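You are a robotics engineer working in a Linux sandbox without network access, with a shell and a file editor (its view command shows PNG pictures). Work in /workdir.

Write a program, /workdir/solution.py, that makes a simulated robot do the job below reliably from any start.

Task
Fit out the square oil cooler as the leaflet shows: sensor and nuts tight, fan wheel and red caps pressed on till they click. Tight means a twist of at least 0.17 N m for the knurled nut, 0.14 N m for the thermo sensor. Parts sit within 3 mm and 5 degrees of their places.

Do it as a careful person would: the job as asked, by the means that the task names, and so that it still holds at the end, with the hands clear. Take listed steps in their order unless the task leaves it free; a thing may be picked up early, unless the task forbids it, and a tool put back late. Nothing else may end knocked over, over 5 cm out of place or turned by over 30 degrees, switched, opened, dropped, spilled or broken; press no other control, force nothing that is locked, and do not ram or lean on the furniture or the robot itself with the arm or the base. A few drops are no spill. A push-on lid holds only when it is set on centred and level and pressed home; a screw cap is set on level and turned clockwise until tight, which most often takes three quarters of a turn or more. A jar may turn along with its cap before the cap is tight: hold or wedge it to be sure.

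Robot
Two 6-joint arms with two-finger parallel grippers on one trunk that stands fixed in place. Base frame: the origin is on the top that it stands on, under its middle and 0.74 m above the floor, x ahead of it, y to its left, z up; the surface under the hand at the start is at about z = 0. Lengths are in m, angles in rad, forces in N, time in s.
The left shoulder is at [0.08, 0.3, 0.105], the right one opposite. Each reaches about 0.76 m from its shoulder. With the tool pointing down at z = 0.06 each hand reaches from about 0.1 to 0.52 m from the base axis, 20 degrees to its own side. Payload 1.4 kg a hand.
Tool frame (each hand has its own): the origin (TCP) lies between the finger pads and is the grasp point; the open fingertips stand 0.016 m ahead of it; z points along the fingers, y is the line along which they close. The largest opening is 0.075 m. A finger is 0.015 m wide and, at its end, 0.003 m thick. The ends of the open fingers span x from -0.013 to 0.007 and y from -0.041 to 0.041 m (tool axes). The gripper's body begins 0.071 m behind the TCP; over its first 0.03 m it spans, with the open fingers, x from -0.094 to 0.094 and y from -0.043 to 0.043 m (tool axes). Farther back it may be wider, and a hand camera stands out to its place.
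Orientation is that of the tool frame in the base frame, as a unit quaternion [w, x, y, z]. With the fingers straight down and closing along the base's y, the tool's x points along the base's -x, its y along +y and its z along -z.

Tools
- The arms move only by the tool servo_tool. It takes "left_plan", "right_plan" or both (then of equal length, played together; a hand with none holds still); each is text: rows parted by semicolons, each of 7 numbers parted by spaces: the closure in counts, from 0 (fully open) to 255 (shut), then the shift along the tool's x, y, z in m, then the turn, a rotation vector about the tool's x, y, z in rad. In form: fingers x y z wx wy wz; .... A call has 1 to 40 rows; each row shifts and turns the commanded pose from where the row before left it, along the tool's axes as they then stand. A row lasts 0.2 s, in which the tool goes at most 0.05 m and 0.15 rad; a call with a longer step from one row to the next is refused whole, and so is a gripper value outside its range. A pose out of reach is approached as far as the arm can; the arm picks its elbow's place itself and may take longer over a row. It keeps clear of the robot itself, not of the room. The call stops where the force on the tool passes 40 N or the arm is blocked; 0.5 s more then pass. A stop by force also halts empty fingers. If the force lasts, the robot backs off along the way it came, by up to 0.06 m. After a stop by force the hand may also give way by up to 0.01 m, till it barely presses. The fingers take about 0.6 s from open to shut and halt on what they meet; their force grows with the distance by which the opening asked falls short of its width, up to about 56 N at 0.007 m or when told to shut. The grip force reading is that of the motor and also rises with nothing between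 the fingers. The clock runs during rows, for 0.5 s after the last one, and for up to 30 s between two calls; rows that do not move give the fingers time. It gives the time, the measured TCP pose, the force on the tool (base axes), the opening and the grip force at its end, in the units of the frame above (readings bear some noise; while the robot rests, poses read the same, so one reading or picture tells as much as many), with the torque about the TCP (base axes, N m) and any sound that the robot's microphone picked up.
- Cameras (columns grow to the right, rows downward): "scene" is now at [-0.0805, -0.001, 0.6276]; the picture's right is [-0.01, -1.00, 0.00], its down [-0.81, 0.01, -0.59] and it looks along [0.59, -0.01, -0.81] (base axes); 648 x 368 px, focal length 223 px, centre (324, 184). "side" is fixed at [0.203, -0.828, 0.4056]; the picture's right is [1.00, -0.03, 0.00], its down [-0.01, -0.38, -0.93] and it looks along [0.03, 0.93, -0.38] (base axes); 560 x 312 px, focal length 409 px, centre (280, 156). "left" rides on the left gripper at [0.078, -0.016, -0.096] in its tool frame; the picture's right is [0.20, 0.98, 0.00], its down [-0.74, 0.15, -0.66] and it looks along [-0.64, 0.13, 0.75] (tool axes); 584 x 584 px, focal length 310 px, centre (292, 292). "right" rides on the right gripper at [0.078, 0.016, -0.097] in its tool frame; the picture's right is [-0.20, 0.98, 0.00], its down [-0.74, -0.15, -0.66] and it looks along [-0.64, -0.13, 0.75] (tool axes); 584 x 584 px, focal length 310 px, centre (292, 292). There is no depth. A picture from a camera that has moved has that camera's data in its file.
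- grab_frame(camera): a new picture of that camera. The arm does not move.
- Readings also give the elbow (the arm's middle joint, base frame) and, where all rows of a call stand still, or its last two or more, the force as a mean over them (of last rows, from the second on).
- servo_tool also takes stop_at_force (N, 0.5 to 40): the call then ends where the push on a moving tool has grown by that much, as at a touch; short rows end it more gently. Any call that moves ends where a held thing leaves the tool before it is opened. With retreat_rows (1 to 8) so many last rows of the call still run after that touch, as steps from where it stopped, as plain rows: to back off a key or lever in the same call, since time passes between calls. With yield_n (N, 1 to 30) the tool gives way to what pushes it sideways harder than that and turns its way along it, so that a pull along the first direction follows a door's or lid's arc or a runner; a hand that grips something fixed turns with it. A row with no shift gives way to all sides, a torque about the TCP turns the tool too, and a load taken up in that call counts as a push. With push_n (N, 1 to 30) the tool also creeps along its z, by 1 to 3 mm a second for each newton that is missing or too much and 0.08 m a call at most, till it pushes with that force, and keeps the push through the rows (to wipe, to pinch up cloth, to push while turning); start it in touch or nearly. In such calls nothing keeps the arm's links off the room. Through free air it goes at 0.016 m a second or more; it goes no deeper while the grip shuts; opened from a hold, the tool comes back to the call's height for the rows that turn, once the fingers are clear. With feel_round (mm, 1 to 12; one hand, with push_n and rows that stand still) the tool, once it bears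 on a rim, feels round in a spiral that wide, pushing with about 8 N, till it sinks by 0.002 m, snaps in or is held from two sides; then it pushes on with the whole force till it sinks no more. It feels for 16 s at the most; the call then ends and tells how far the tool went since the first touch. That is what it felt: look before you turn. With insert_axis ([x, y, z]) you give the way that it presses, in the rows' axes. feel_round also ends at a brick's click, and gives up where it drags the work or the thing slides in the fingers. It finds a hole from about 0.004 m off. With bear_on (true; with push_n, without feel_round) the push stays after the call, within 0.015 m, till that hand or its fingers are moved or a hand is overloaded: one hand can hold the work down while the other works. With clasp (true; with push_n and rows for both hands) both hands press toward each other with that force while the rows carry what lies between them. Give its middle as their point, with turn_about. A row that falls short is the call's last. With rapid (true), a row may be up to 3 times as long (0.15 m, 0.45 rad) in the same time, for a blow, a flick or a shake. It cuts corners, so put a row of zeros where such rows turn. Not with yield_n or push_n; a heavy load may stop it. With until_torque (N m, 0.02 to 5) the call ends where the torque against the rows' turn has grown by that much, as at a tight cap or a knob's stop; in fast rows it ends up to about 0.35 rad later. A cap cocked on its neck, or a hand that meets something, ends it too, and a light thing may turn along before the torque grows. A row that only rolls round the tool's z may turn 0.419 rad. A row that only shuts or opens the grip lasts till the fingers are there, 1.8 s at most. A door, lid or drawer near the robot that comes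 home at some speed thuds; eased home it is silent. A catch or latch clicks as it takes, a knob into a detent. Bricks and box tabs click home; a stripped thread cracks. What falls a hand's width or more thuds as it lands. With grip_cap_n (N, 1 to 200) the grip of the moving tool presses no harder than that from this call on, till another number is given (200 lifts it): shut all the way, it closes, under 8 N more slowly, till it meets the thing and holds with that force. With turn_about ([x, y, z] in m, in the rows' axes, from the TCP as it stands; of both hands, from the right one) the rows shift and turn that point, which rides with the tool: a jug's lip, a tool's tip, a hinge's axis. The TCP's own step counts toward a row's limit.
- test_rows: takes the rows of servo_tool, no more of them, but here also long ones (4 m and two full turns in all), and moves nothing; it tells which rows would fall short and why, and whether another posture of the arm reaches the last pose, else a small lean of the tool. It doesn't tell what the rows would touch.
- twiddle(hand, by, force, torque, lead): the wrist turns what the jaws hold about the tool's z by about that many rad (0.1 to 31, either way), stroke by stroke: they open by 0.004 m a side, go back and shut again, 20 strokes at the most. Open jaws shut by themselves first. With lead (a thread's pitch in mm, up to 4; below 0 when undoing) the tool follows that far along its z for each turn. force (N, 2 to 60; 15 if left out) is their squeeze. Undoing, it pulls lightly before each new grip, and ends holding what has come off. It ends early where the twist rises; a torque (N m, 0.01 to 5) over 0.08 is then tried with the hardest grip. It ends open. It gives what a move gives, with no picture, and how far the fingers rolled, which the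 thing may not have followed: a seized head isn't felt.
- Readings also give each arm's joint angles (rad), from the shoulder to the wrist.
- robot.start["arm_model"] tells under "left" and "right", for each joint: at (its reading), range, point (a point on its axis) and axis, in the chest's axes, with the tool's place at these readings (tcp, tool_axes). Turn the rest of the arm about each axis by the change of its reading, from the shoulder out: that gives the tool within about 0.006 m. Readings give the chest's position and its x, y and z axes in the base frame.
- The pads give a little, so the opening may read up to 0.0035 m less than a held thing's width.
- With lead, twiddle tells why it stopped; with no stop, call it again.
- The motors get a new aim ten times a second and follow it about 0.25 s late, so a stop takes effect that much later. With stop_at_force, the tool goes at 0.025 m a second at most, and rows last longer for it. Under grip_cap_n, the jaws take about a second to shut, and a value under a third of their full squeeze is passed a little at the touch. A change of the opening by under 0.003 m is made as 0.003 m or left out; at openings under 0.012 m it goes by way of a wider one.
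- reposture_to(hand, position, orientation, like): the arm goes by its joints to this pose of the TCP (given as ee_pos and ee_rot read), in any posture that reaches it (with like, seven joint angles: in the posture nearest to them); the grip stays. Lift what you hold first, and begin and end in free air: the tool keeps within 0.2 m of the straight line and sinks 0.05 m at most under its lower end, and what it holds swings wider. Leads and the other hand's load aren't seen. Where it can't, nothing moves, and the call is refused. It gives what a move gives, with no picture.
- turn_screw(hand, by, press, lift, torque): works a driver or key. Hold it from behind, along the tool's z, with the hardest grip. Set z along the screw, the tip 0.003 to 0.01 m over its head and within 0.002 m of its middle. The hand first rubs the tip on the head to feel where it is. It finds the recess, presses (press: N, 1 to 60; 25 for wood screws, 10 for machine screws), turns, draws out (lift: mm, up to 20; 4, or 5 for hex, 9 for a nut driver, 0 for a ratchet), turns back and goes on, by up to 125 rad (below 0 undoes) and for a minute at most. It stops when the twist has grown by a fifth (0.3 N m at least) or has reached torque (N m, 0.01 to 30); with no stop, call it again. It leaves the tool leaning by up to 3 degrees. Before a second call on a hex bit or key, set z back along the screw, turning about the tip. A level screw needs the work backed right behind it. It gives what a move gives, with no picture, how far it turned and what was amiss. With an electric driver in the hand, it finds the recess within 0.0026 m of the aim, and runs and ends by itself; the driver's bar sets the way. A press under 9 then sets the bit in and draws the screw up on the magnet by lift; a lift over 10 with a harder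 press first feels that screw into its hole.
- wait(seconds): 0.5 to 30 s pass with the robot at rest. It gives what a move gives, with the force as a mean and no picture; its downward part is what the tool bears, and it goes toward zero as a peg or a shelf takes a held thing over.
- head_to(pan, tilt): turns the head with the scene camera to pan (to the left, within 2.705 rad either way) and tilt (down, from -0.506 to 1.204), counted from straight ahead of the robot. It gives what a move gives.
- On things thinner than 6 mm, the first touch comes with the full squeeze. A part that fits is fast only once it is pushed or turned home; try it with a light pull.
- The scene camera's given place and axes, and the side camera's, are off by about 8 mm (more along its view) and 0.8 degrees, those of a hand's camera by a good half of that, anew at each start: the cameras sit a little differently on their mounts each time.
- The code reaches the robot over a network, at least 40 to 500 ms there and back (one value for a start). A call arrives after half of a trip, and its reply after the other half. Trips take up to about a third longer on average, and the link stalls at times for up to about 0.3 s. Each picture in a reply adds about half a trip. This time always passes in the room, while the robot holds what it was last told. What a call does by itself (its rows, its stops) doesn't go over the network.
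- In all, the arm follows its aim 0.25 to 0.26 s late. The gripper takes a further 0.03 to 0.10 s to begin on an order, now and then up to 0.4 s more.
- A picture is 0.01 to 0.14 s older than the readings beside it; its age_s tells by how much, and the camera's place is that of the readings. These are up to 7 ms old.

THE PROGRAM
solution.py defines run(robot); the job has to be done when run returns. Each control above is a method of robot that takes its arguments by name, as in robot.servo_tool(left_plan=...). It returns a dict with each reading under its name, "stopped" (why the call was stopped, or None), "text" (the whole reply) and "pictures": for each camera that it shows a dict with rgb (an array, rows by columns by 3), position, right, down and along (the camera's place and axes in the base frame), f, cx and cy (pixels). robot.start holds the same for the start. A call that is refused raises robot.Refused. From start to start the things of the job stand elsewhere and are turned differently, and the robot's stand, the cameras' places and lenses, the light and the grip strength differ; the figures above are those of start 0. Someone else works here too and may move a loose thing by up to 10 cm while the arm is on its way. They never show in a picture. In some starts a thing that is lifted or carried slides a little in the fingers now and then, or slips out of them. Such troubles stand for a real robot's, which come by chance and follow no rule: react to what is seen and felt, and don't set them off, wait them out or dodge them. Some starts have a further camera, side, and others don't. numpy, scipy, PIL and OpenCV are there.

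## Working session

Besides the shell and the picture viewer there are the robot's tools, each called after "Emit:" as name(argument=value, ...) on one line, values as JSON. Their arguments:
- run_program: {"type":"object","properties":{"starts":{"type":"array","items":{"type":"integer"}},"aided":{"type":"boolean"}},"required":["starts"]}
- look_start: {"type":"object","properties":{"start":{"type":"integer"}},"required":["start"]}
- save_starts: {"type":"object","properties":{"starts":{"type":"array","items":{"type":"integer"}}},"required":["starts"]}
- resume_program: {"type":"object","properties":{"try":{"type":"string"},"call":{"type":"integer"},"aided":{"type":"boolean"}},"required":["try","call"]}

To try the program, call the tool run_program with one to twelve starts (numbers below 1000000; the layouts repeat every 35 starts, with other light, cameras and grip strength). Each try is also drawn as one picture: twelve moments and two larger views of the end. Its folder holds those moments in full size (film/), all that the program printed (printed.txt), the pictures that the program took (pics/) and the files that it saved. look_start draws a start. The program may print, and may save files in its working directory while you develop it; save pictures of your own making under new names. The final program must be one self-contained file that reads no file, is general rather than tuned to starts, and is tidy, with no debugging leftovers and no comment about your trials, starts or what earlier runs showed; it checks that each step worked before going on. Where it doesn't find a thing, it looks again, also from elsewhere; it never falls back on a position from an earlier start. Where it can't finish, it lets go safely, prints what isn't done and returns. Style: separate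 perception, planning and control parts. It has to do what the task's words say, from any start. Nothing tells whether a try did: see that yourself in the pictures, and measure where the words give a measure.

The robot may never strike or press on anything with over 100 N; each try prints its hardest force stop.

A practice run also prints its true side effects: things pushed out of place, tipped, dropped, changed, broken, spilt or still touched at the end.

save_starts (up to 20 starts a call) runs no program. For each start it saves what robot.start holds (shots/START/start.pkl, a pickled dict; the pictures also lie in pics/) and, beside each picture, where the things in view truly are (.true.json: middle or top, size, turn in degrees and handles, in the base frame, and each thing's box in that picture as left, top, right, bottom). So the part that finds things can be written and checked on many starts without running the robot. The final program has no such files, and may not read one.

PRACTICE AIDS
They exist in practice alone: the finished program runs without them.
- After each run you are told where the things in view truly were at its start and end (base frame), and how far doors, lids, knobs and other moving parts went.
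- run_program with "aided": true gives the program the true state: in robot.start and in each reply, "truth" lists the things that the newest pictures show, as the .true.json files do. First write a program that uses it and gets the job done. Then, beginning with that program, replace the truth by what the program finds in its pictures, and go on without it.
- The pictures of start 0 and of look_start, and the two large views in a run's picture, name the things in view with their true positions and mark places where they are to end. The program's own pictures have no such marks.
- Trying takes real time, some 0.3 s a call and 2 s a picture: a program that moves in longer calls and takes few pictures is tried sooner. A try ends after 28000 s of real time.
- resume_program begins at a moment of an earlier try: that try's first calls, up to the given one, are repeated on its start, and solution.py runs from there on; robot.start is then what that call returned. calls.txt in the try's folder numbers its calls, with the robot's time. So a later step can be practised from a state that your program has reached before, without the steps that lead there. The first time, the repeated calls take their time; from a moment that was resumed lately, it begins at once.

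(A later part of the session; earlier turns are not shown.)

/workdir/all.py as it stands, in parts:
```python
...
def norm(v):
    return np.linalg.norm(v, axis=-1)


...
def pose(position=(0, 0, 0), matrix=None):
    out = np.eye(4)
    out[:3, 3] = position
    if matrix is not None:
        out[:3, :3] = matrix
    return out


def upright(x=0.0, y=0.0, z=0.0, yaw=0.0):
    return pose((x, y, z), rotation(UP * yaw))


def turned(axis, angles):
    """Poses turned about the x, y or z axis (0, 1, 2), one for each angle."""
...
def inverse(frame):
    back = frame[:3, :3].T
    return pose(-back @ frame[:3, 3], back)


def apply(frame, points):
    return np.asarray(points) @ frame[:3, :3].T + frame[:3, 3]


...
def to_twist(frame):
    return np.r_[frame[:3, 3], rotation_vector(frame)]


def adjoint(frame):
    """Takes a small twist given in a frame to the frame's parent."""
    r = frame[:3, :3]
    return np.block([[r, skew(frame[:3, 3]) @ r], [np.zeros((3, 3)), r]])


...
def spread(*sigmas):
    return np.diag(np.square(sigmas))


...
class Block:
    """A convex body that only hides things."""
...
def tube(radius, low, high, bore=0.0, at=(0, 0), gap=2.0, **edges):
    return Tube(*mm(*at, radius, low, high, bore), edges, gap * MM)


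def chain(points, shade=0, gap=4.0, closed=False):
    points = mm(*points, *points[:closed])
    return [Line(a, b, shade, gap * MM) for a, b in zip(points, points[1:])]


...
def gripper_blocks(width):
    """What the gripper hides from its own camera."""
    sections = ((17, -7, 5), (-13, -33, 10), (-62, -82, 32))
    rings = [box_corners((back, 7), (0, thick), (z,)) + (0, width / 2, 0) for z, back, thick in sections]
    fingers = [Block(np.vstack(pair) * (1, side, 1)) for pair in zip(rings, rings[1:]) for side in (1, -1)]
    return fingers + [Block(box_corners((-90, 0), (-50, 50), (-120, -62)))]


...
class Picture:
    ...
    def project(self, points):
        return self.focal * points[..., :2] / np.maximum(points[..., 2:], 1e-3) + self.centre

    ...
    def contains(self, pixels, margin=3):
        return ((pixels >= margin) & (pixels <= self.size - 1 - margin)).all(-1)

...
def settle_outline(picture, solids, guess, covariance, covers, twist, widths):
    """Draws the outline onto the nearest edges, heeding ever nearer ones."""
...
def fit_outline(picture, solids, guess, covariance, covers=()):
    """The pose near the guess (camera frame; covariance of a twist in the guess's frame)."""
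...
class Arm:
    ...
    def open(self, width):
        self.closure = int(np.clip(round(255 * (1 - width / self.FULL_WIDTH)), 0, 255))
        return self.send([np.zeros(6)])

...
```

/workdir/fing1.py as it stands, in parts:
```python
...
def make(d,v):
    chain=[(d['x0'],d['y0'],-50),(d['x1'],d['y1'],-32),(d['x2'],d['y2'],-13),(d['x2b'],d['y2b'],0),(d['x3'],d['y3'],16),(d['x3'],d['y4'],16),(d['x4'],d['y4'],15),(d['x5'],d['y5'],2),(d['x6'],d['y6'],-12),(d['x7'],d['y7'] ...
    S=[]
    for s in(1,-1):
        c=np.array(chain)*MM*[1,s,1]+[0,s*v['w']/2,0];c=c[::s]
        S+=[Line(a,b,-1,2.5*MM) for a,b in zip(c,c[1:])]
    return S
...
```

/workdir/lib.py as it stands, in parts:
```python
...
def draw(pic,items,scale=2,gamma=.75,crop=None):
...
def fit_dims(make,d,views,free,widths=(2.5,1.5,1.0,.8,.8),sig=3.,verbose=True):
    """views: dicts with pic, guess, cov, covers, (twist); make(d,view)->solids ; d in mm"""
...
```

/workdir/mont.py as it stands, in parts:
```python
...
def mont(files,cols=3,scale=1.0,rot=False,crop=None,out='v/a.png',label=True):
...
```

```bash
cd /workdir; ls runs; head -c 5000 runs/008_start0/out.txt
```

```text
003_start0
004_start0
005_start1
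005_start10
005_start6
006_start14
007_start16
008_start0
008_start16
008_start6
008_start8
calib left True
calib right True
#1 pic left view 0
    oil cooler ok sup 0.61 share 0.13 sur 1.2 d[-10.3   6.4  -2.9] (261.7 124.8 -0.0 | tilt -0.0 -0.0 yaw -179.3) true [262. 125.] z[  0. 138.] tilt 0 yaw 180.0
    fan shroud ok sup 0.53 share 0.28 sur 2.2 d[ 3.1 -1.1 -0.2] (275.3 411.4 -0.0 | tilt -0.0 0.0 yaw -174.6) true [276. 411.] z[ 0. 60.] tilt 0 yaw -175.0
    fan motor ok sup 0.67 share 0.98 sur 3.9 d[-0.1 -0.4 -0.9] (445.3 263.1 -0.0 | tilt 0.0 -0.0 yaw 154.0) true [445. 263.] z[ 0. 40.] tilt 0 yaw 154.0
#2 pic right view 1
    thermo sensor ok sup 0.76 share 1.00 sur 2.3 d[-2.6  6.5  3.3] (386.1 -291.9 0.0 | tilt 0.0 0.0 yaw 96.2) true [ 386. -292.] z[ 0. 35.] tilt 0 yaw 96.0
    knurled nut ok sup 0.79 share 1.00 sur 0.9 d[0.1 1.4 0.1] (417.6 -340.5 -0.0 | tilt 0.0 0.0 yaw 57.0) true [ 418. -341.] z[ 0. 16.] tilt 0 yaw 57.0
    knurled nut ok sup 0.77 share 1.00 sur 0.7 d[ 0.6 -0.5 -0.6] (451.6 -266.4 -0.0 | tilt 0.0 -0.0 yaw -95.0) true [ 452. -266.] z[ 0. 16.] tilt 0 yaw -95.0
#3 t4 l servo 11  p [446.8 264.   77.6] F [-1.0, 0.3, 0.7] [0.01, 0.02, 0.04] w 74.9 0.1 
   err [ -1.36   1.64  -1.62  -8.81 -12.59  -3.31]
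#4 pic left view 2
    oil cooler ok sup 0.59 share 0.12 sur 3.5 d[-0.  -2.5 -0.8] (261.1 124.5 0.0 | tilt -0.0 -0.0 yaw -180.0) true [262. 125.] z[  0. 138.] tilt 0 yaw 180.0
    fan wheel NO sup 0.69 share 0.06 sur 2.5 d[0. 0. 0.] (497.0 450.0 0.0 | tilt 0.0 0.0 yaw -74.0) true [497. 450.] z[ 0. 24.] tilt 0 yaw -87.0
    fan motor ok sup 0.62 share 1.00 sur 4.2 d[ 0.2  3.4 -2.8] (444.6 262.9 -0.0 | tilt 0.0 -0.0 yaw 154.0) true [445. 263.] z[ 0. 40.] tilt 0 yaw 154.0
    knurled nut ok sup 0.79 share 1.00 sur 2.6 d[ 1.8 -0.1  0.7] (475.8 171.9 0.0 | tilt -0.0 -0.0 yaw -56.0) true [475. 173.] z[ 0. 16.] tilt 0 yaw -56.0
#5 t11 l servo 28  p [442.5 257.1  62.8] F [-0.8, -0.1, -0.6] [0.02, -0.05, 0.01] w 74.9 0.0 
   err [  2.39   1.87   2.83 -11.72   1.     5.5 ]
#6 pic left view 3
    oil cooler NO sup 0.83 share 0.01 sur 2.1 d[0. 0. 0.] (261.3 125.2 0.0 | tilt -0.0 -0.0 yaw -179.9) true [262. 125.] z[  0. 138.] tilt 0 yaw 180.0
    fan shroud ok sup 0.72 share 0.39 sur 3.2 d[-0.3  2.3 -2.5] (274.9 411.9 0.0 | tilt -0.0 0.0 yaw -174.7) true [276. 411.] z[ 0. 60.] tilt 0 yaw -175.0
    fan motor ok sup 0.59 share 1.00 sur 4.2 d[ 0.7 -0.9 -0.7] (444.0 263.5 -0.1 | tilt 0.0 0.0 yaw 154.0) true [445. 263.] z[ 0. 40.] tilt 0 yaw 154.0
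    knurled nut ok sup 0.64 share 0.46 sur 1.7 d[-1.3 -0.  -0.7] (474.9 172.4 0.0 | tilt 0.0 -0.0 yaw -56.0) true [475. 173.] z[ 0. 16.] tilt 0 yaw -56.0
#7 t13 l servo 5  p [445.8 260.4  94.7] F [-3.3, -0.8, -1.8] [0.0, -0.04, 0.04] w 74.9 0.0 
   err [-0.69 -0.11 -0.32  1.07 -5.01 -2.06]
#8 pic left view 4
    fan shroud ok sup 0.67 share 0.29 sur 1.4 d[-0.2  0.9 -0.2] (275.2 411.7 0.0 | tilt -0.1 0.0 yaw -174.7) true [276. 411.] z[ 0. 60.] tilt 0 yaw -175.0
    fan motor ok sup 0.67 share 1.00 sur 2.9 d[ 0.4 -0.2 -0.9] (444.2 263.4 -0.1 | tilt 0.0 0.0 yaw 154.0) true [445. 263.] z[ 0. 40.] tilt 0 yaw 154.0
    knurled nut ok sup 0.69 share 0.93 sur 3.3 d[-0.1 -0.6  0.2] (474.7 172.4 0.0 | tilt 0.0 -0.0 yaw -56.0) true [475. 173.] z[ 0. 16.] tilt 0 yaw -56.0
#9 t17 l servo 13  p [506.2 451.6  72.3] F [3.7, 1.4, 1.8] [0.03, 0.02, -0.03] w 74.9 0.1 
   err [-1.68 -3.96 -5.3  16.63 -6.1   0.18]
#10 pic left view 5
    fan shroud ok sup 0.70 share 0.13 sur 3.5 d[-0.8 -5.2 -1.5] (274.4 411.3 0.0 | tilt -0.1 0.0 yaw -174.5) true [276. 411.] z[ 0. 60.] tilt 0 yaw -175.0
    fan wheel NO sup 0.32 share 0.97 sur 3.5 d[0. 0. 0.] (497.0 450.0 0.0 | tilt 0.0 0.0 yaw -74.0) true [497. 450.] z[ 0. 24.] tilt 0 yaw -87.0
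#11 t19 l servo 5  p [499.  451.1  50.7] F [-3.8, -0.7, -1.5] [0.04, -0.05, -0.02] w 74.9 0.1 
   err [  0.8    3.71   7.75 -21.13   7.22   5.29]
#12 pic left view 6
    fan shroud ok sup 0.65 share 0.21 sur 1.7 d[-0.1 -0.3 -0.7] (274.0 411.1 0.0 | tilt -0.1 0.0 yaw -174.4) true [276. 411.] z[ 0. 60.] tilt 0 yaw -175.0
    fan wheel NO sup 0.30 share 0.98 sur 3.4 d[0. 0. 0.] (497.0 450.0 0.0 | tilt 0.0 0.0 yaw -74.0) true [497. 450.] z[ 0. 24.] tilt 0 yaw -87.0
#13 t22 l servo 9  p [499.3 449.4  56.3] F [4.1, 1.2, 0.0] [-0.01, 0.03, 0.03] w 74.9 0.1 
   err [-0.04  0.65  2.3  -2.08  3.86  1.07]
#14 pic left view 7
    fan wheel NO sup 0.28 share 0.98 sur 3.2 d[0. 0. 0.] (497.0 450.0 0.0 | tilt 0.0 0.0 yaw -74.0) true [497. 450.] z[ 0. 24.] tilt 0 yaw -87.0
#15 t25 r servo 14  p [186.2 -46.1  48.8] F [2.1, 3.8, 1.4] [-0.06, 0.01, 0.02] w 74.9 0.1 
   err [ 1.9  -1.49  1.1   4.13  1.72 -4.18]
#16 pic right view 8
    oil cooler ok sup 0.52 share 0.50 sur 3.7 d[-5.8  3.1 -1.3] (262.3 124.2 0.0 | tilt 0.0 -0.0 yaw -179.3) true [262. 125.] z[  0. 138.] tilt 0 yaw 180.0
    fan guard NO sup 0.60 share 0.02 sur 3.0 d[0. 0. 0.] (243.0 -223.0 0.0 | tilt 0.0 0.0 yaw 75.0) true [ 243. -223.] z[ 0. 17.] tilt 0 yaw 75.0
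    port cap ok sup 0.83 share 1.00 sur 2.2 d[-2.5  1.9  0.1] (192.7 -36.0 0.0 | tilt -0.0 -0.0 yaw -151.0) true [191. -36.] z[ 0. 16.] tilt 0 yaw
```

```bash
cd /workdir && cat > dims5.py <<'E'
from dev2 import *
KN={k.name:k for k in PARTS+FIXTURES}
def gather(kind,pat='runs/008*/views.pkl',share=.6,dist=.24,held=False):
    out=[]
    for f in sorted(glob.glob(pat)):
        for r in pickle.load(open(f,'rb')):
            for t in r['fits']:
                if t['kind']==kind.name and t['share']>share and norm(t['guess'][:3,3])<dist and t['held']==held and r['name']!='scene':
                    cov=[(gripper_blocks(r['hands'][r['name']][1]),t['tool'])]+[(KN[k].solids,F) for k,F in t['others'] if KN[k] in PARTS and norm(F[:3,3])<norm(t['guess'][:3,3])+KN[k].radius]
                    out.append(dict(pic=Picture(r['pic']),guess=t['guess'],cov=t['cov']*1.5+spread(*[1*MM]*3,.3*DEG,.3*DEG,3*DEG),covers=cov,src=(f,r['n'])))
    return out
def go(kind,make,d,fixed=(),views=None,**k):
    views=views or gather(kind,**k)
    for it in range(2):
        for v in views:
            v['fit']=fit_outline(v['pic'],make(d),v['guess'],v['cov'],v['covers']);v['twist']=to_twist(inverse(v['guess'])@v['fit'].frame)
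        import io,contextlib
        with contextlib.redirect_stdout(io.StringIO() if it==0 else sys.stdout):
            d=fit_dims(make,d,views,[k for k in d if k not in fixed],(4,3,2,1.5,1,.8,.8)[2*it:],verbose=False)
    print(kind.name,np.array([v['fit'].support for v in views]))
    views.sort(key=lambda v:norm(v['guess'][:3,3]));out=[]
    for v in views[:2]:
        c=apply(v['fit'].frame,UP*kind.height/2);r=np.hypot(kind.radius,kind.height/2)*1.15*v['pic'].focal/c[2]
        out.append(cv2.resize(draw(v['pic'],[(make(d),v['fit'].frame,v['covers'])],210/r,.6,(*v['pic'].project(c),r)),(420,420))[::-1,::-1])
    return out
def guard(d,v=None):
    out=[tube(d['r'],d['z0'],d['z1'],t=0,s=-1,f=-1)]
    out+=[tube(d[k]+d['w'],d['z'],d['z'],d[k]-d['w'],gap=5,t=0,h=0) for k in'abcde']
    for corner in CORNERS:
        spoke=upright(yaw=np.arctan2(corner[1],corner[0]))
        out+=[tube(d['er'],0,d['ez'],d['eb'],corner,t=0,h=0,f=0),Rod(*apply(spoke,mm((17,0,d['sz']),(94,0,d['sz']))),d['sr']*MM)]
    return out
def wheel(d,v=None):
    out=[tube(d['r'],d['z0'],d['z1'],t=0,s=0,f=0),tube(d['r'],0,14)]
    blade=np.array([[d[k+c] for c in'xyz'] for k in'abcde'])
    for turn in turned(2,np.arange(7)*2*np.pi/7):
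        corners=apply(turn,blade);out+=chain(corners)+[Block(mm(*corners,*(corners-UP)))]
    return out
def motor(d,v=None): return [tube(24,d['z0'],d['z1'],t=0,s=0,f=0),tube(24,d['b0'],d['b1'],t=1,f=-1),tube(d['r'],d['z1'],d['z2'],s=0,t=0)]
def sensor(d,v=None):
    foot,top=([apply(turn,(0,d['h'],z)) for turn in turned(2,np.arange(6)*np.pi/3)] for z in(d['z0'],d['z1']))
    out=chain(foot,0,2,True)+chain(top,0,2,True)+[Block(mm(*foot,*top))]+[l for e in zip(foot,top) for l in chain(e,0,2)]
    return out+[tube(d['r'],d['z1'],d['z2'],t=0,s=-1,f=-1),tube(d['s'],0,d['z0'],s=0,f=0)]
def cap(d,v=None): return [tube(d['r'],d['z0'],d['z1'],t=0,s=0,f=0)]
def spacer(d,v=None): return [tube(d['r'],d['z0'],d['z1'],d['b'],t=0,h=0,s=-1,f=-1)]
def nut(d,v=None): return [tube(d['r'],d['z0'],d['z1'],d['b'],t=0,h=-1,s=0,f=0),tube(d['s'],0,d['z0'],s=0,f=0)]
if __name__=='__main__':
    I=go(MOTOR,motor,dict(z0=0,z1=27,b0=14,b1=21,r=4,z2=39.5))
    I+=go(CAP,cap,dict(r=13,z0=0,z1=15.7))
    I+=go(SPACER,spacer,dict(r=10,z0=0,z1=12,b=3.6))
    I+=go(NUT,nut,dict(r=12,z0=6,z1=15.7,b=3,s=7))
    I+=go(SENSOR,sensor,dict(h=13.3,z0=8,z1=20,z2=28,r=8.5,s=6.5))
    I+=go(GUARD,guard,dict(r=15,z0=0,z1=17,z=1,w=.8,a=25,b=35,c=45,d=55,e=65,er=7.5,ez=2,eb=3.8,sz=1.3,sr=1.3))
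    I+=go(WHEEL,wheel,dict(r=17,z0=14,z1=24,**{k+c:v for k,p in zip('abcde',[(18,-6,1),(59.6,-18.8,1),(62.5,0,7),(59.6,18.8,14),(18,4,14)]) for c,v in zip('xyz',p)}))
    mont(I,4)
E
time python dims5.py
```

```text
z0=0.66, z1=25.63, b0=14.70, b1=21.25, r=3.95, z2=39.08
[0.39 0.38 0.39 0.39 0.02 0.38]
0:0.57/0.2 1:0.65/-0.2 2:0.50/-0.0 3:0.68/-0.0 4:0.71/-0.0 5:0.79/-0.0 6:0.46/0.0 7:0.36/-0.1 8:0.80/-0.2
fan motor [0.61 0.7  0.69 0.7  0.63 0.72 0.58 0.65 0.62 0.63 0.71 0.73 0.61 0.59 0.57]
r=12.81, z0=0.80, z1=15.94
[0.04 0.44 0.41]
0:0.70/-0.1 1:0.67/0.0 2:0.68/0.1 3:0.73/-0.0
port cap [0.85 0.86 0.77 0.83 0.8  0.26 0.19 0.85 0.35 0.45 0.83 0.88 0.15 0.15 0.71 0.8  0.74 0.66 0.85 0.87 0.84 0.85 0.84 0.84 0.84 0.8  0.84 0.86 0.82]
r=9.92, z0=2.22, z1=13.21, b=3.42
[0.03 0.44 0.42 0.03]
0:0.65/0.1 1:0.75/-0.0 2:0.82/-0.1 3:0.90/-0.1 4:0.88/0.1
rubber spacer [0.86 0.83 0.16 0.22 0.67 0.8  0.81 0.82 0.81 0.82 0.79 0.84 0.84 0.8  0.8  0.81 0.78 0.82 0.82 0.79 0.82 0.8 ]
r=12.23, z0=5.62, z1=15.83, b=3.10, s=5.24
[0.02 0.24 0.23 0.02 0.31]
0:0.57/0.2 1:0.82/0.0 2:0.72/-0.3 3:0.66/-0.3 4:0.77/0.0 7:0.66/0.2
knurled nut [0.78 0.72 0.75 0.74 0.74 0.79 0.77 0.81 0.68 0.72 0.75 0.7  0.74 0.69 0.72 0.35 0.63 0.26 0.74 0.75 0.69 0.67 0.74 0.67 0.73 0.77 0.74 0.77 0.78 0.75 0.69 0.75 0.68 0.71 0.65 0.2  0.67
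 0.66 0.71 0.71 0.72 0.61 0.68 0.53 0.67]
h=13.60, z0=7.06, z1=19.36, z2=26.85, r=8.88, s=6.81
[0.04 0.15 0.15 0.15 0.03 0.12]
0:0.84/-0.1 1:0.86/-0.0 2:0.72/0.0 3:0.68/0.1 4:0.89/0.2 5:0.77/0.0 6:0.86/0.1 7:0.88/0.1 8:0.78/0.1 9:0.73/-0.0 10:0.81/-0.1 11:0.87/0.0 12:0.68/0.1 13:0.61/0.0 14:0.68/0.1 15:0.45/-0.1 16:0.72/-0.1 17:0.70/-0.0 18:0.69/-0.0 19:0.79/0.1 20:0.82/0.0 21:0.81/0.0 22:0.73/-0.6 23:0.46/-0.7 24:0.56/-0.0
thermo sensor [0.78 0.82 0.73 0.84 0.79 0.02 0.8  0.79 0.85 0.75 0.79 0.7  0.78 0.78 0.76]
r=17.50, z0=-1.33, z1=16.63, z=1.39, w=0.03, a=26.65, b=36.27, c=45.88, d=55.72, e=65.31, er=7.32, ez=0.41, eb=3.58, sz=1.78, sr=0.88
[0.02 0.08 0.07 0.05 0.01 0.02 0.02 0.02 0.02 0.02 0.02 0.05 0.02 0.05 0.01]
0:0.33/0.1 1:0.44/-0.0 2:0.50/0.0 3:0.55/-0.0 4:0.43/-0.0 5:0.43/-0.1 6:0.50/-0.0 7:0.50/-0.1 8:0.48/-0.0 9:0.47/-0.0 10:0.51/0.0 11:0.51/-0.0 12:0.53/0.0 13:0.53/-0.0 14:0.40/-0.1 15:0.44/0.0 16:0.49/0.1 17:0.61/-0.2 18:0.65/0.1 19:0.27/-0.1 20:0.30/0.1 21:0.26/0.0 22:0.54/0.1 23:0.57/-0.1 24:0.24/-0.1 25:0.30/0.0 26:0.31/-0.1 27:0.73/0.1 28:0.73/-0.1 29:0.21/-0.1 30:0.20/-0.0 31:0.37/-0.0 32:0.46/0.1 33:0.45/-0.0
fan guard [0.51 0.49 0.51 0.34 0.31 0.35 0.58 0.51 0.56 0.53 0.5  0.53]
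r=21.18, z0=23.19, z1=23.25, ax=17.14, ay=-9.67, az=2.41, bx=59.84, by=-19.88, bz=2.43, cx=64.64, cy=-0.63, cz=8.01, dx=60.25, dy=18.99, dz=13.45, ex=18.92, ey=1.81, ez=13.55
[0.11 0.67 0.67 2.92 0.74 0.75 0.4  0.82 0.75 0.33 0.88 0.73 0.41 0.83 0.71 2.77 1.17 0.71]
0:0.61/0.0 1:0.81/-0.1 2:0.91/-0.2 3:0.61/0.0 4:0.88/0.1 5:0.91/-0.0 6:0.88/0.0 7:0.87/0.0 8:0.88/0.0 9:0.93/0.1 10:0.90/0.1 11:0.92/-0.0 12:0.78/-0.1 13:0.92/0.1 14:0.92/0.0 15:0.92/-0.0 16:0.86/-0.1 17:0.92/0.0 18:0.92/-0.1 19:0.80/0.1 20:0.84/-0.0 21:0.93/-0.0 22:0.91/-0.1 23:0.71/0.0 24:0.87/0.0 25:0.94/-0.0 26:0.91/-0.1 27:0.63/0.1 28:0.90/0.0 29:0.90/-0.0 30:0.89/0.0 31:0.82/0.0
fan wheel [0.85 0.77 0.78 0.82 0.77 0.78 0.68 0.65 0.81 0.77 0.74 0.74]
real	0m39.531s
user	0m49.776s
sys	0m0.960s
```

View /workdir/v/a.png

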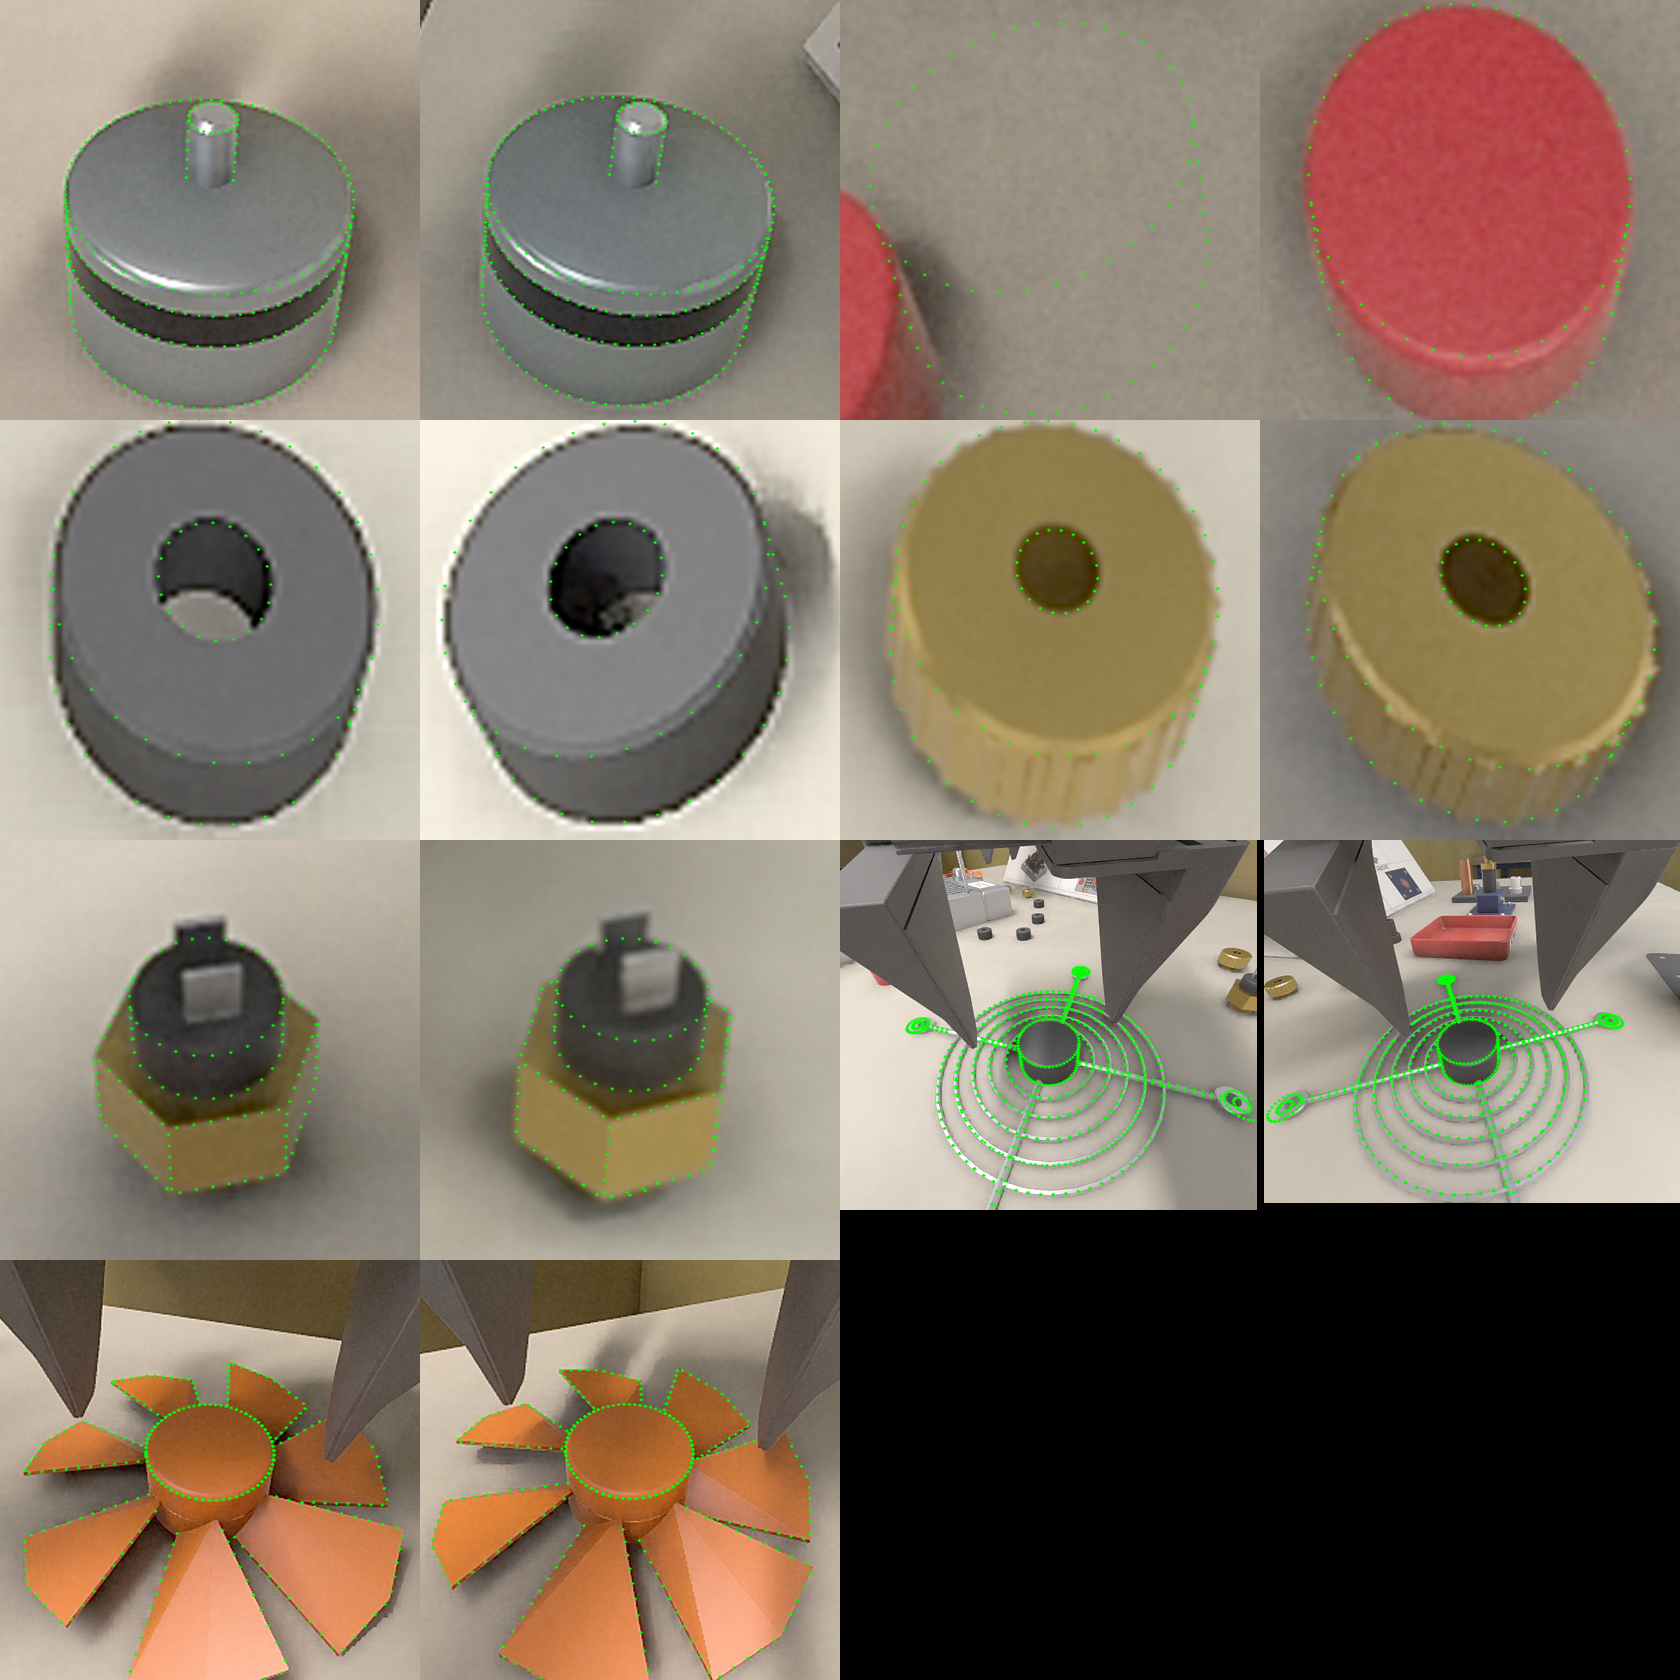

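```bash
cd /workdir && grep -n "NO sup" runs/008*/out.txt | grep -v "share 0.0" | grep -v wheel | cut -c1-190 | head -40; cat > t1.py <<'E'
from dims5 import *
I=go(GUARD,guard,dict(r=17.5,z0=0,z1=16.8,z=1.4,w=.8,a=26.6,b=36.3,c=45.9,d=55.6,e=65.3,er=7.4,ez=2.5,eb=3.6,sz=1.5,sr=1.3),fixed=('z0','w','sr'))
I+=go(WHEEL,wheel,dict(r=20.8,z0=13,z1=23.6,ax=17.14, ay=-9.67, az=2.41, bx=58.8, by=-19.88, bz=2.43, cx=63.3, cy=-0.63, cz=8.01, dx=59.25, dy=18.99, dz=13.45, ex=18.92, ey=1.81, ez=13.55),fixed=('z1','cx','cy','ax','ex'))
mont(I,4)
E
python t1.py
```

```text
runs/008_start0/out.txt:88:    fan guard NO sup 0.31 share 0.94 sur 3.7 d[0. 0. 0.] (243.0 -223.0 0.0 | tilt 0.0 0.0 yaw 75.0) true [ 243. -223.] z[ 0. 17.] tilt 0 yaw 75.0
runs/008_start0/out.txt:92:    fan guard NO sup 0.35 share 0.88 sur 5.6 d[0. 0. 0.] (243.0 -223.0 0.0 | tilt 0.0 0.0 yaw 75.0) true [ 243. -223.] z[ 0. 17.] tilt 0 yaw 75.0
runs/008_start0/out.txt:97:    fan guard NO sup 0.35 share 0.93 sur 3.1 d[0. 0. 0.] (243.0 -223.0 0.0 | tilt 0.0 0.0 yaw 75.0) true [ 243. -223.] z[ 0. 17.] tilt 0 yaw 75.0
runs/008_start0/out.txt:102:    fan guard NO sup 0.36 share 0.56 sur 1.6 d[0. 0. 0.] (243.0 -223.0 0.0 | tilt 0.0 0.0 yaw 75.0) true [ 243. -223.] z[ 0. 17.] tilt 0 yaw 75.0
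runs/008_start0/out.txt:115:    fan guard NO sup 0.49 share 0.19 sur 6.9 d[0. 0. 0.] (243.0 -223.0 0.0 | tilt 0.0 0.0 yaw 75.0) true [ 243. -223.] z[ 0. 17.] tilt 0 yaw 75.0
runs/008_start16/out.txt:5:    fan shroud NO sup 0.47 share 0.48 sur 7.9 d[0. 0. 0.] (301.0 399.0 0.0 | tilt 0.0 0.0 yaw 42.0) true [301. 399.] z[ 0. 60.] tilt 0 yaw 42.0
runs/008_start16/out.txt:15:    fan motor NO sup 0.58 share 1.00 sur 6.7 d[0. 0. 0.] (469.0 276.0 0.0 | tilt 0.0 0.0 yaw 144.0) true [469. 276.] z[ 0. 40.] tilt 0 yaw 144.0
runs/008_start16/out.txt:16:    thermo sensor NO sup 0.85 share 0.10 sur 1.7 d[0. 0. 0.] (477.0 161.0 0.0 | tilt 0.0 0.0 yaw -32.0) true [477. 161.] z[ 0. 35.] tilt 0 yaw -32.0
runs/008_start16/out.txt:20:    fan shroud NO sup 0.13 share 0.37 sur 2.2 d[0. 0. 0.] (301.0 399.0 0.0 | tilt 0.0 0.0 yaw 42.0) true [323. 467.] z[ 0. 60.] tilt 0 yaw 41.0
runs/008_start16/out.txt:25:    fan shroud NO sup 0.10 share 0.24 sur 3.1 d[0. 0. 0.] (301.0 399.0 0.0 | tilt 0.0 0.0 yaw 42.0) true [323. 467.] z[ 0. 60.] tilt 0 yaw 41.0
runs/008_start16/out.txt:30:    fan shroud NO sup 0.08 share 0.23 sur 3.1 d[0. 0. 0.] (301.0 399.0 0.0 | tilt 0.0 0.0 yaw 42.0) true [323. 467.] z[ 0. 60.] tilt 0 yaw 41.0
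runs/008_start16/out.txt:54:    port cap NO sup 0.27 share 1.00 sur 3.4 d[0. 0. 0.] (457.3 -29.4 0.0 | tilt 0.0 -0.0 yaw -149.0) true [456. -28.] z[ 0. 16.] tilt 0 yaw -149.0
runs/008_start16/out.txt:55:    port cap NO sup 0.19 share 1.00 sur 4.1 d[0. 0. 0.] (441.7 -83.1 -0.0 | tilt 0.0 -0.0 yaw 105.0) true [441. -81.] z[ 0. 16.] tilt 0 yaw 105.0
runs/008_start16/out.txt:56:    knurled nut NO sup 0.37 share 1.00 sur 1.7 d[0. 0. 0.] (452.8 46.9 0.1 | tilt 0.0 0.0 yaw -111.0) true [451.  46.] z[ 0. 16.] tilt 0 yaw -111.0
runs/008_start16/out.txt:57:    rubber spacer NO sup 0.15 share 1.00 sur 4.5 d[0. 0. 0.] (496.0 -107.2 -0.0 | tilt 0.0 -0.0 yaw 115.0) true [ 497. -108.] z[ 0. 12.] tilt 0 yaw 115.0
runs/008_start16/out.txt:62:    fan guard NO sup 0.42 share 0.31 sur 4.8 d[0. 0. 0.] (308.3 -160.0 -0.0 | tilt 0.0 -0.0 yaw -93.8) true [ 307. -158.] z[ 0. 17.] tilt 0 yaw -93.0
runs/008_start16/out.txt:64:    port cap NO sup 0.30 share 0.33 sur 2.5 d[0. 0. 0.] (441.9 -83.2 -0.0 | tilt 0.0 -0.0 yaw 105.0) true [441. -81.] z[ 0. 16.] tilt 0 yaw 105.0
runs/008_start16/out.txt:71:    thermo sensor NO sup 0.11 share 0.87 sur 4.7 d[0. 0. 0.] (477.0 161.0 0.0 | tilt 0.0 0.0 yaw -32.0) true [477. 161.] z[ 0. 35.] tilt 0 yaw -32.0
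runs/008_start16/out.txt:72:    port cap NO sup 0.38 share 1.00 sur 4.1 d[0. 0. 0.] (457.3 -29.4 -0.0 | tilt 0.0 -0.0 yaw -149.0) true [456. -28.] z[ 0. 16.] tilt 0 yaw -149.0
runs/008_start16/out.txt:74:    knurled nut NO sup 0.22 share 1.00 sur 5.0 d[0. 0. 0.] (452.2 46.2 0.1 | tilt 0.0 0.0 yaw -111.0) true [451.  46.] z[ 0. 16.] tilt 0 yaw -111.0
runs/008_start16/out.txt:78:    oil cooler NO sup 0.63 share 0.32 sur 7.5 d[0. 0. 0.] (308.9 92.1 -0.0 | tilt 0.0 0.0 yaw -88.4) true [308.  94.] z[  0. 138.] tilt 0 yaw -89.0
runs/008_start16/out.txt:93:    port cap NO sup 0.14 share 0.92 sur 4.4 d[0. 0. 0.] (457.5 -29.6 -0.0 | tilt 0.0 -0.0 yaw -149.0) true [456. -28.] z[ 0. 16.] tilt 0 yaw -149.0
runs/008_start16/out.txt:94:    port cap NO sup 0.14 share 1.00 sur 2.9 d[0. 0. 0.] (442.6 -83.4 0.0 | tilt 0.0 0.0 yaw 105.0) true [441. -81.] z[ 0. 16.] tilt 0 yaw 105.0
runs/008_start16/out.txt:95:    knurled nut NO sup 0.32 share 0.82 sur 3.8 d[0. 0. 0.] (490.0 -221.0 0.0 | tilt 0.0 0.0 yaw -59.0) true [ 490. -221.] z[ 0. 16.] tilt 0 yaw -59.0
runs/008_start16/out.txt:96:    rubber spacer NO sup 0.21 share 1.00 sur 3.9 d[0. 0. 0.] (497.2 -107.5 -0.0 | tilt 0.0 -0.0 yaw 115.0) true [ 497. -108.] z[ 0. 12.] tilt 0 yaw 115.0
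runs/008_start16/out.txt:101:    port cap NO sup 0.65 share 1.00 sur 6.1 d[0. 0. 0.] (457.5 -29.6 -0.0 | tilt 0.0 -0.0 yaw -149.0) true [456. -28.] z[ 0. 16.] tilt 0 yaw -149.0
runs/008_start16/out.txt:103:    knurled nut NO sup 0.64 share 1.00 sur 6.6 d[0. 0. 0.] (490.0 -221.0 0.0 | tilt 0.0 0.0 yaw -59.0) true [ 490. -221.] z[ 0. 16.] tilt 0 yaw -59.0
runs/008_start16/out.txt:104:    rubber spacer NO sup 0.76 share 1.00 sur 6.6 d[0. 0. 0.] (496.7 -107.1 -0.1 | tilt 0.0 -0.0 yaw 115.0) true [ 497. -108.] z[ 0. 12.] tilt 0 yaw 115.0
runs/008_start16/out.txt:105:    rubber spacer NO sup 0.81 share 1.00 sur 6.8 d[0. 0. 0.] (547.0 -148.0 0.0 | tilt -0.0 0.0 yaw 95.0) true [ 547. -148.] z[ 0. 12.] tilt 0 yaw 95.0
runs/008_start16/out.txt:111:    knurled nut NO sup 0.62 share 1.00 sur 6.5 d[0. 0. 0.] (490.0 -221.0 0.0 | tilt 0.0 0.0 yaw -59.0) true [ 490. -221.] z[ 0. 16.] tilt 0 yaw -59.0
runs/008_start16/out.txt:117:    oil cooler NO sup 0.41 share 0.18 sur 1.7 d[0. 0. 0.] (308.4 92.5 0.0 | tilt 0.0 0.0 yaw -88.7) true [308.  94.] z[  0. 138.] tilt 0 yaw -89.0
runs/008_start16/out.txt:118:    fan guard NO sup 0.32 share 0.94 sur 3.8 d[0. 0. 0.] (307.9 -163.1 -0.0 | tilt 0.0 -0.1 yaw -92.9) true [ 307. -158.] z[ 0. 17.] tilt 0 yaw -93.0
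runs/008_start16/out.txt:124:    fan guard NO sup 0.29 share 0.93 sur 5.3 d[0. 0. 0.] (308.4 -163.1 -0.0 | tilt 0.0 -0.1 yaw -93.0) true [ 307. -158.] z[ 0. 17.] tilt 0 yaw -93.0
runs/008_start16/out.txt:131:    fan guard NO sup 0.32 share 0.94 sur 3.0 d[0. 0. 0.] (308.1 -163.0 -0.0 | tilt 0.0 -0.1 yaw -93.0) true [ 307. -158.] z[ 0. 17.] tilt 0 yaw -93.0
runs/008_start6/out.txt:17:    port cap NO sup 0.88 share 0.52 sur 6.7 d[0. 0. 0.] (336.4 375.9 -0.0 | tilt -0.0 -0.0 yaw 120.0) true [341. 378.] z[ 0. 16.] tilt 0 yaw 120.0
runs/008_start6/out.txt:26:    fan shroud NO sup 0.56 share 0.29 sur 6.3 d[0. 0. 0.] (225.3 426.6 0.0 | tilt 0.0 0.0 yaw 177.0) true [225. 427.] z[ 0. 60.] tilt 0 yaw -180.0
runs/008_start6/out.txt:101:    fan guard NO sup 0.34 share 0.83 sur 3.1 d[0. 0. 0.] (239.0 -177.0 0.0 | tilt 0.0 0.0 yaw -83.0) true [ 239. -177.] z[ 0. 17.] tilt 0 yaw -83.0
runs/008_start6/out.txt:106:    fan guard NO sup 0.32 share 0.96 sur 2.0 d[0. 0. 0.] (239.0 -177.0 0.0 | tilt 0.0 0.0 yaw -83.0) true [ 239. -177.] z[ 0. 17.] tilt 0 yaw -83.0
runs/008_start6/out.txt:110:    fan guard NO sup 0.38 share 0.93 sur 6.4 d[0. 0. 0.] (239.0 -177.0 0.0 | tilt 0.0 0.0 yaw -83.0) true [ 239. -177.] z[ 0. 17.] tilt 0 yaw -83.0
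runs/008_start8/out.txt:66:    fan guard NO sup 0.44 share 0.51 sur 5.9 d[0. 0. 0.] (209.0 -115.0 0.0 | tilt 0.0 0.0 yaw 68.0) true [ 209. -115.] z[ 0. 17.] tilt 0 yaw 68.0
r=17.87, z1=16.47, z=3.35, a=27.85, b=37.42, c=46.99, d=56.59, e=66.20, er=6.06, ez=2.42, eb=4.21, sz=3.20
[0.02 0.06 0.04 0.02 0.02 0.02 0.02 0.02 0.02 0.04 0.02 0.04]
0:0.45/0.2 1:0.62/-0.1 2:0.83/-0.2 3:0.83/-0.1 4:0.46/0.1 5:0.67/-0.2 6:0.52/0.1 7:0.66/-0.2 8:0.63/0.1 9:0.64/-0.2 10:0.61/0.1 11:0.62/-0.2 12:0.60/0.2 13:0.59/-0.2 14:0.32/0.1 15:0.36/0.1 16:0.49/0.0 17:0.51/0.4 18:0.65/0.2 19:0.29/0.0 20:0.43/0.2 21:0.52/0.1 22:0.54/0.0 23:0.52/0.2 24:0.20/0.0 25:0.27/-0.0 26:0.27/0.1 27:0.55/0.5 28:0.43/0.6 29:0.28/0.1 30:0.35/0.1 31:0.39/-0.0 32:0.67/0.2 33:0.42/0.0
fan guard [0.5  0.58 0.6  0.5  0.56 0.51 0.61 0.54 0.5  0.55 0.57 0.56]
r=20.88, z0=12.28, ay=-9.56, az=3.26, bx=58.61, by=-19.48, bz=3.27, cz=8.74, dx=59.02, dy=18.61, dz=14.05, ey=1.90, ez=14.16
[0.02 0.07 0.04 0.07 0.04 0.08 0.06 0.06 0.04 0.09 0.05 0.04 0.06]
0:0.58/0.2 1:0.77/-0.1 2:0.88/-0.1 3:0.52/-0.2 4:0.88/0.1 5:0.91/-0.1 6:0.88/0.0 7:0.84/0.0 8:0.89/0.0 9:0.93/0.0 10:0.90/0.1 11:0.87/-0.0 12:0.78/-0.1 13:0.92/0.1 14:0.92/0.0 15:0.91/-0.0 16:0.86/-0.1 17:0.92/0.0 18:0.92/-0.1 19:0.78/0.1 20:0.83/-0.0 21:0.93/-0.0 22:0.91/-0.1 23:0.70/0.0 24:0.88/0.0 25:0.94/-0.0 26:0.91/-0.1 27:0.62/0.1 28:0.90/0.1 29:0.89/-0.0 30:0.89/0.0 31:0.79/0.0
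fan wheel [0.82 0.79 0.78 0.8  0.77 0.78 0.72 0.66 0.79 0.77 0.76 0.75]
```

```bash
cd /workdir && cat > t1.py <<'E'
from dims5 import *
views=gather(GUARD)
L=pickle.load(open('runs/004_start0/log.pkl','rb'))
for l in (L[59],L[61]):
    t=[t for t in l['truth'] if 'guard' in t['name']][0];W=upright(*t['centre'][:2],0,t['yaw']*DEG)
    p=Picture(l['pic']);g=inverse(p.read_pose)@W;A=adjoint(inverse(g))
    views.append(dict(pic=p,guess=g,cov=A@spread(*[.006]*3,*[2.5*DEG]*3)@A.T,covers=[(gripper_blocks(l['w']),inverse(p.read_pose)@pose(*l['pose']))]))
for v in views: v['cov']=v['cov']+spread(*[3*MM]*3,*[1.5*DEG]*3)
d=dict(r=17.8,z0=0.5,z1=16.6,z=3.4,w=.8,a=27.8,b=37.4,c=47,d=56.6,e=66.2,er=7.5,ez=2.5,eb=3.6,sz=3.2,sr=1.3)
go(GUARD,guard,d,fixed=('z1','w','er'),views=views)
I=[]
for v in views:
    for c in CORNERS:
        c=apply(v['fit'].frame,mm(*c,1)*.93);u=v['pic'].project(c)
        if v['pic'].contains(u,30): I.append((c[2],v,u))
I.sort(key=lambda a:a[0])
mont([draw(v['pic'],[(guard(d),v['fit'].frame,v['covers'])],5,1,(*u,40))[::-1,::-1] for _,v,u in I[:8]],4)
E
python t1.py
```

```text
r=18.39, z0=-1.77, z=1.32, a=28.44, b=38.26, c=48.08, d=57.94, e=67.81, ez=0.67, eb=3.90, sz=1.02, sr=0.90
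[0.02 0.07 0.04 0.02 0.02 0.02 0.02 0.02 0.03 0.02 0.04 0.01]
0:0.37/0.0 1:0.65/-0.1 2:0.82/-0.1 3:0.79/-0.1 4:0.47/0.1 5:0.62/-0.2 6:0.51/0.1 7:0.64/-0.1 8:0.60/0.1 9:0.59/-0.1 10:0.60/0.1 11:0.56/-0.1 12:0.57/0.1 13:0.54/-0.1 14:0.44/-0.1 15:0.56/0.2 16:0.51/0.2 17:0.65/-0.1 18:0.67/-0.2 19:0.43/-0.0 20:0.45/0.2 21:0.49/0.2 22:0.58/-0.2 23:0.61/0.2 24:0.32/-0.2 25:0.29/0.0 26:0.38/0.1 27:0.72/-0.0 28:0.64/-0.1 29:0.45/-0.1 30:0.46/0.2 31:0.56/0.1 32:0.67/-0.1 33:0.63/0.0
fan guard [0.5  0.57 0.62 0.54 0.59 0.55 0.58 0.49 0.55 0.58 0.61 0.49 0.54 0.55]
```

View /workdir/v/a.png

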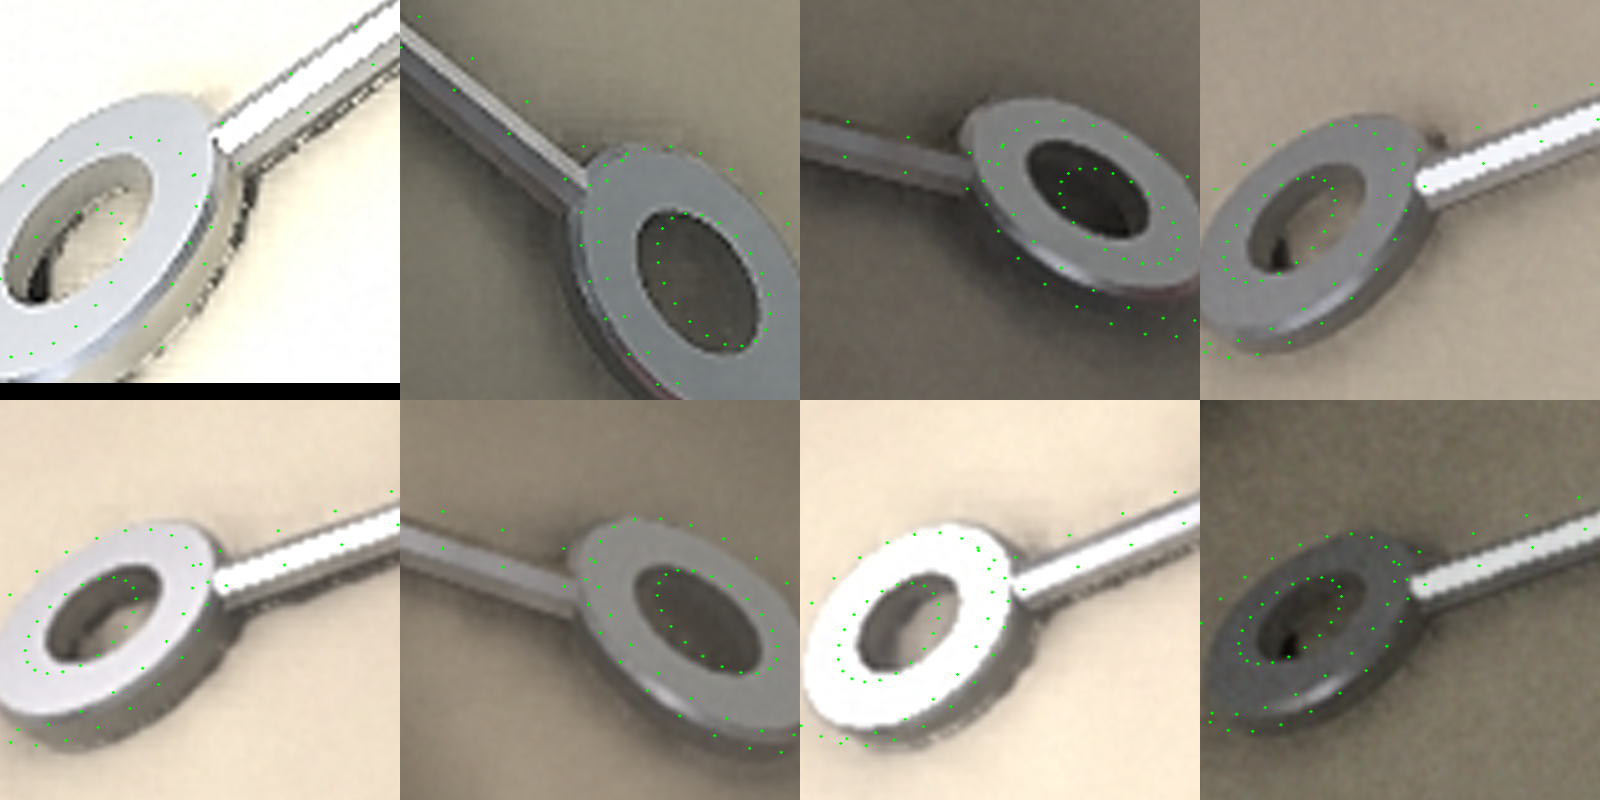

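```bash
cd /workdir && python - <<'E'
s=open('t1.py').read()
a=s.index("d=dict(r=17.8");b=s.index("I=[]")
new='''d0=dict(r=18.39, z0=-1.77,z1=16.6, z=1.32, a=28.44, b=38.26, c=48.08, d=57.94, e=67.81,w=.8,er=7.4,ez=3,eb=3.7,sz=1.5,sr=1.3)
for v in views: v['f0']=fit_outline(v['pic'],guard(d0)[:6]+guard(d0)[7::2],v['guess'],v['cov'],v['covers']).frame
R=[]
for k in np.arange(.97,1.06,.01):
  row=[]
  for z in(1,2,3,4,5):
    d={**d0,**{n:d0[n]*k for n in'rabcde'},**{n:(d0[n]-1.32)*k+z for n in('z0','z1','z')}};S=guard(d);sup=[]
    for v in views:
        F=v['f0']@upright(z=1.32*MM);F[:3,3]*=k;F=F@upright(z=-z*MM)
        f=settle_outline(v['pic'],S[6:],F,spread(1e-4,1e-4,1e-4,.002,.002,.01),v['covers'],np.zeros(6),(2,1));sup.append(f.support);v[k,z]=f.frame
    row.append(np.mean(sup));R.append((np.mean(sup),k,z,d))
  print(round(k,2),np.array(row))
_,k,z,d=max(R,key=lambda r:r[0])
for v in views: v['twist']=to_twist(inverse(v['guess'])@v[k,z])
d=fit_dims(guard,d,views,list(d),(1.5,1,.8,.8,.8),verbose=False);print([round(v['fit'].support,2) for v in views])
'''
open('t1.py','w').write(s[:a]+new+s[b:].replace('I[:8]','I[:4]'))
E
python t1.py
```

```text
0.97 [0.4  0.41 0.4  0.38 0.42]
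0.98 [0.42 0.43 0.4  0.39 0.41]
0.99 [0.43 0.45 0.46 0.43 0.42]
1.0 [0.47 0.51 0.53 0.48 0.41]
1.01 [0.55 0.59 0.56 0.45 0.4 ]
1.02 [0.59 0.57 0.5  0.4  0.4 ]
1.03 [0.54 0.5  0.44 0.38 0.4 ]
1.04 [0.49 0.46 0.42 0.38 0.39]
1.05 [0.47 0.45 0.42 0.37 0.38]
1.06 [0.46 0.44 0.4  0.36 0.36]
r=18.60, z0=-3.48, z1=13.71, z=-0.12, a=28.85, b=38.85, c=48.85, d=58.84, e=68.84, w=0.68, er=7.52, ez=0.88, eb=3.79, sz=-0.41, sr=0.95
[0.01 0.08 0.06 0.04 0.02 0.02 0.02 0.02 0.02 0.01 0.01 0.04 0.02 0.04 0.01]
0:0.43/0.1 1:0.67/-0.1 2:0.85/-0.2 3:0.82/-0.0 4:0.46/0.0 5:0.66/-0.1 6:0.54/-0.0 7:0.68/-0.0 8:0.59/-0.0 9:0.69/-0.0 10:0.62/-0.0 11:0.67/0.0 12:0.58/-0.0 13:0.65/-0.0 14:0.54/-0.1 15:0.87/0.1 16:0.55/0.1 17:0.74/0.1 18:0.72/-0.1 19:0.64/-0.0 20:0.87/0.1 21:0.56/0.3 22:0.57/0.0 23:0.57/0.0 24:0.56/-0.1 25:0.84/-0.0 26:0.58/0.0 27:0.79/0.1 28:0.73/0.2 29:0.55/-0.0 30:0.78/0.1 31:0.62/0.1 32:0.69/-0.1 33:0.55/0.2
[0.55, 0.68, 0.69, 0.58, 0.66, 0.61, 0.7, 0.62, 0.58, 0.67, 0.64, 0.64, 0.57, 0.64]
```

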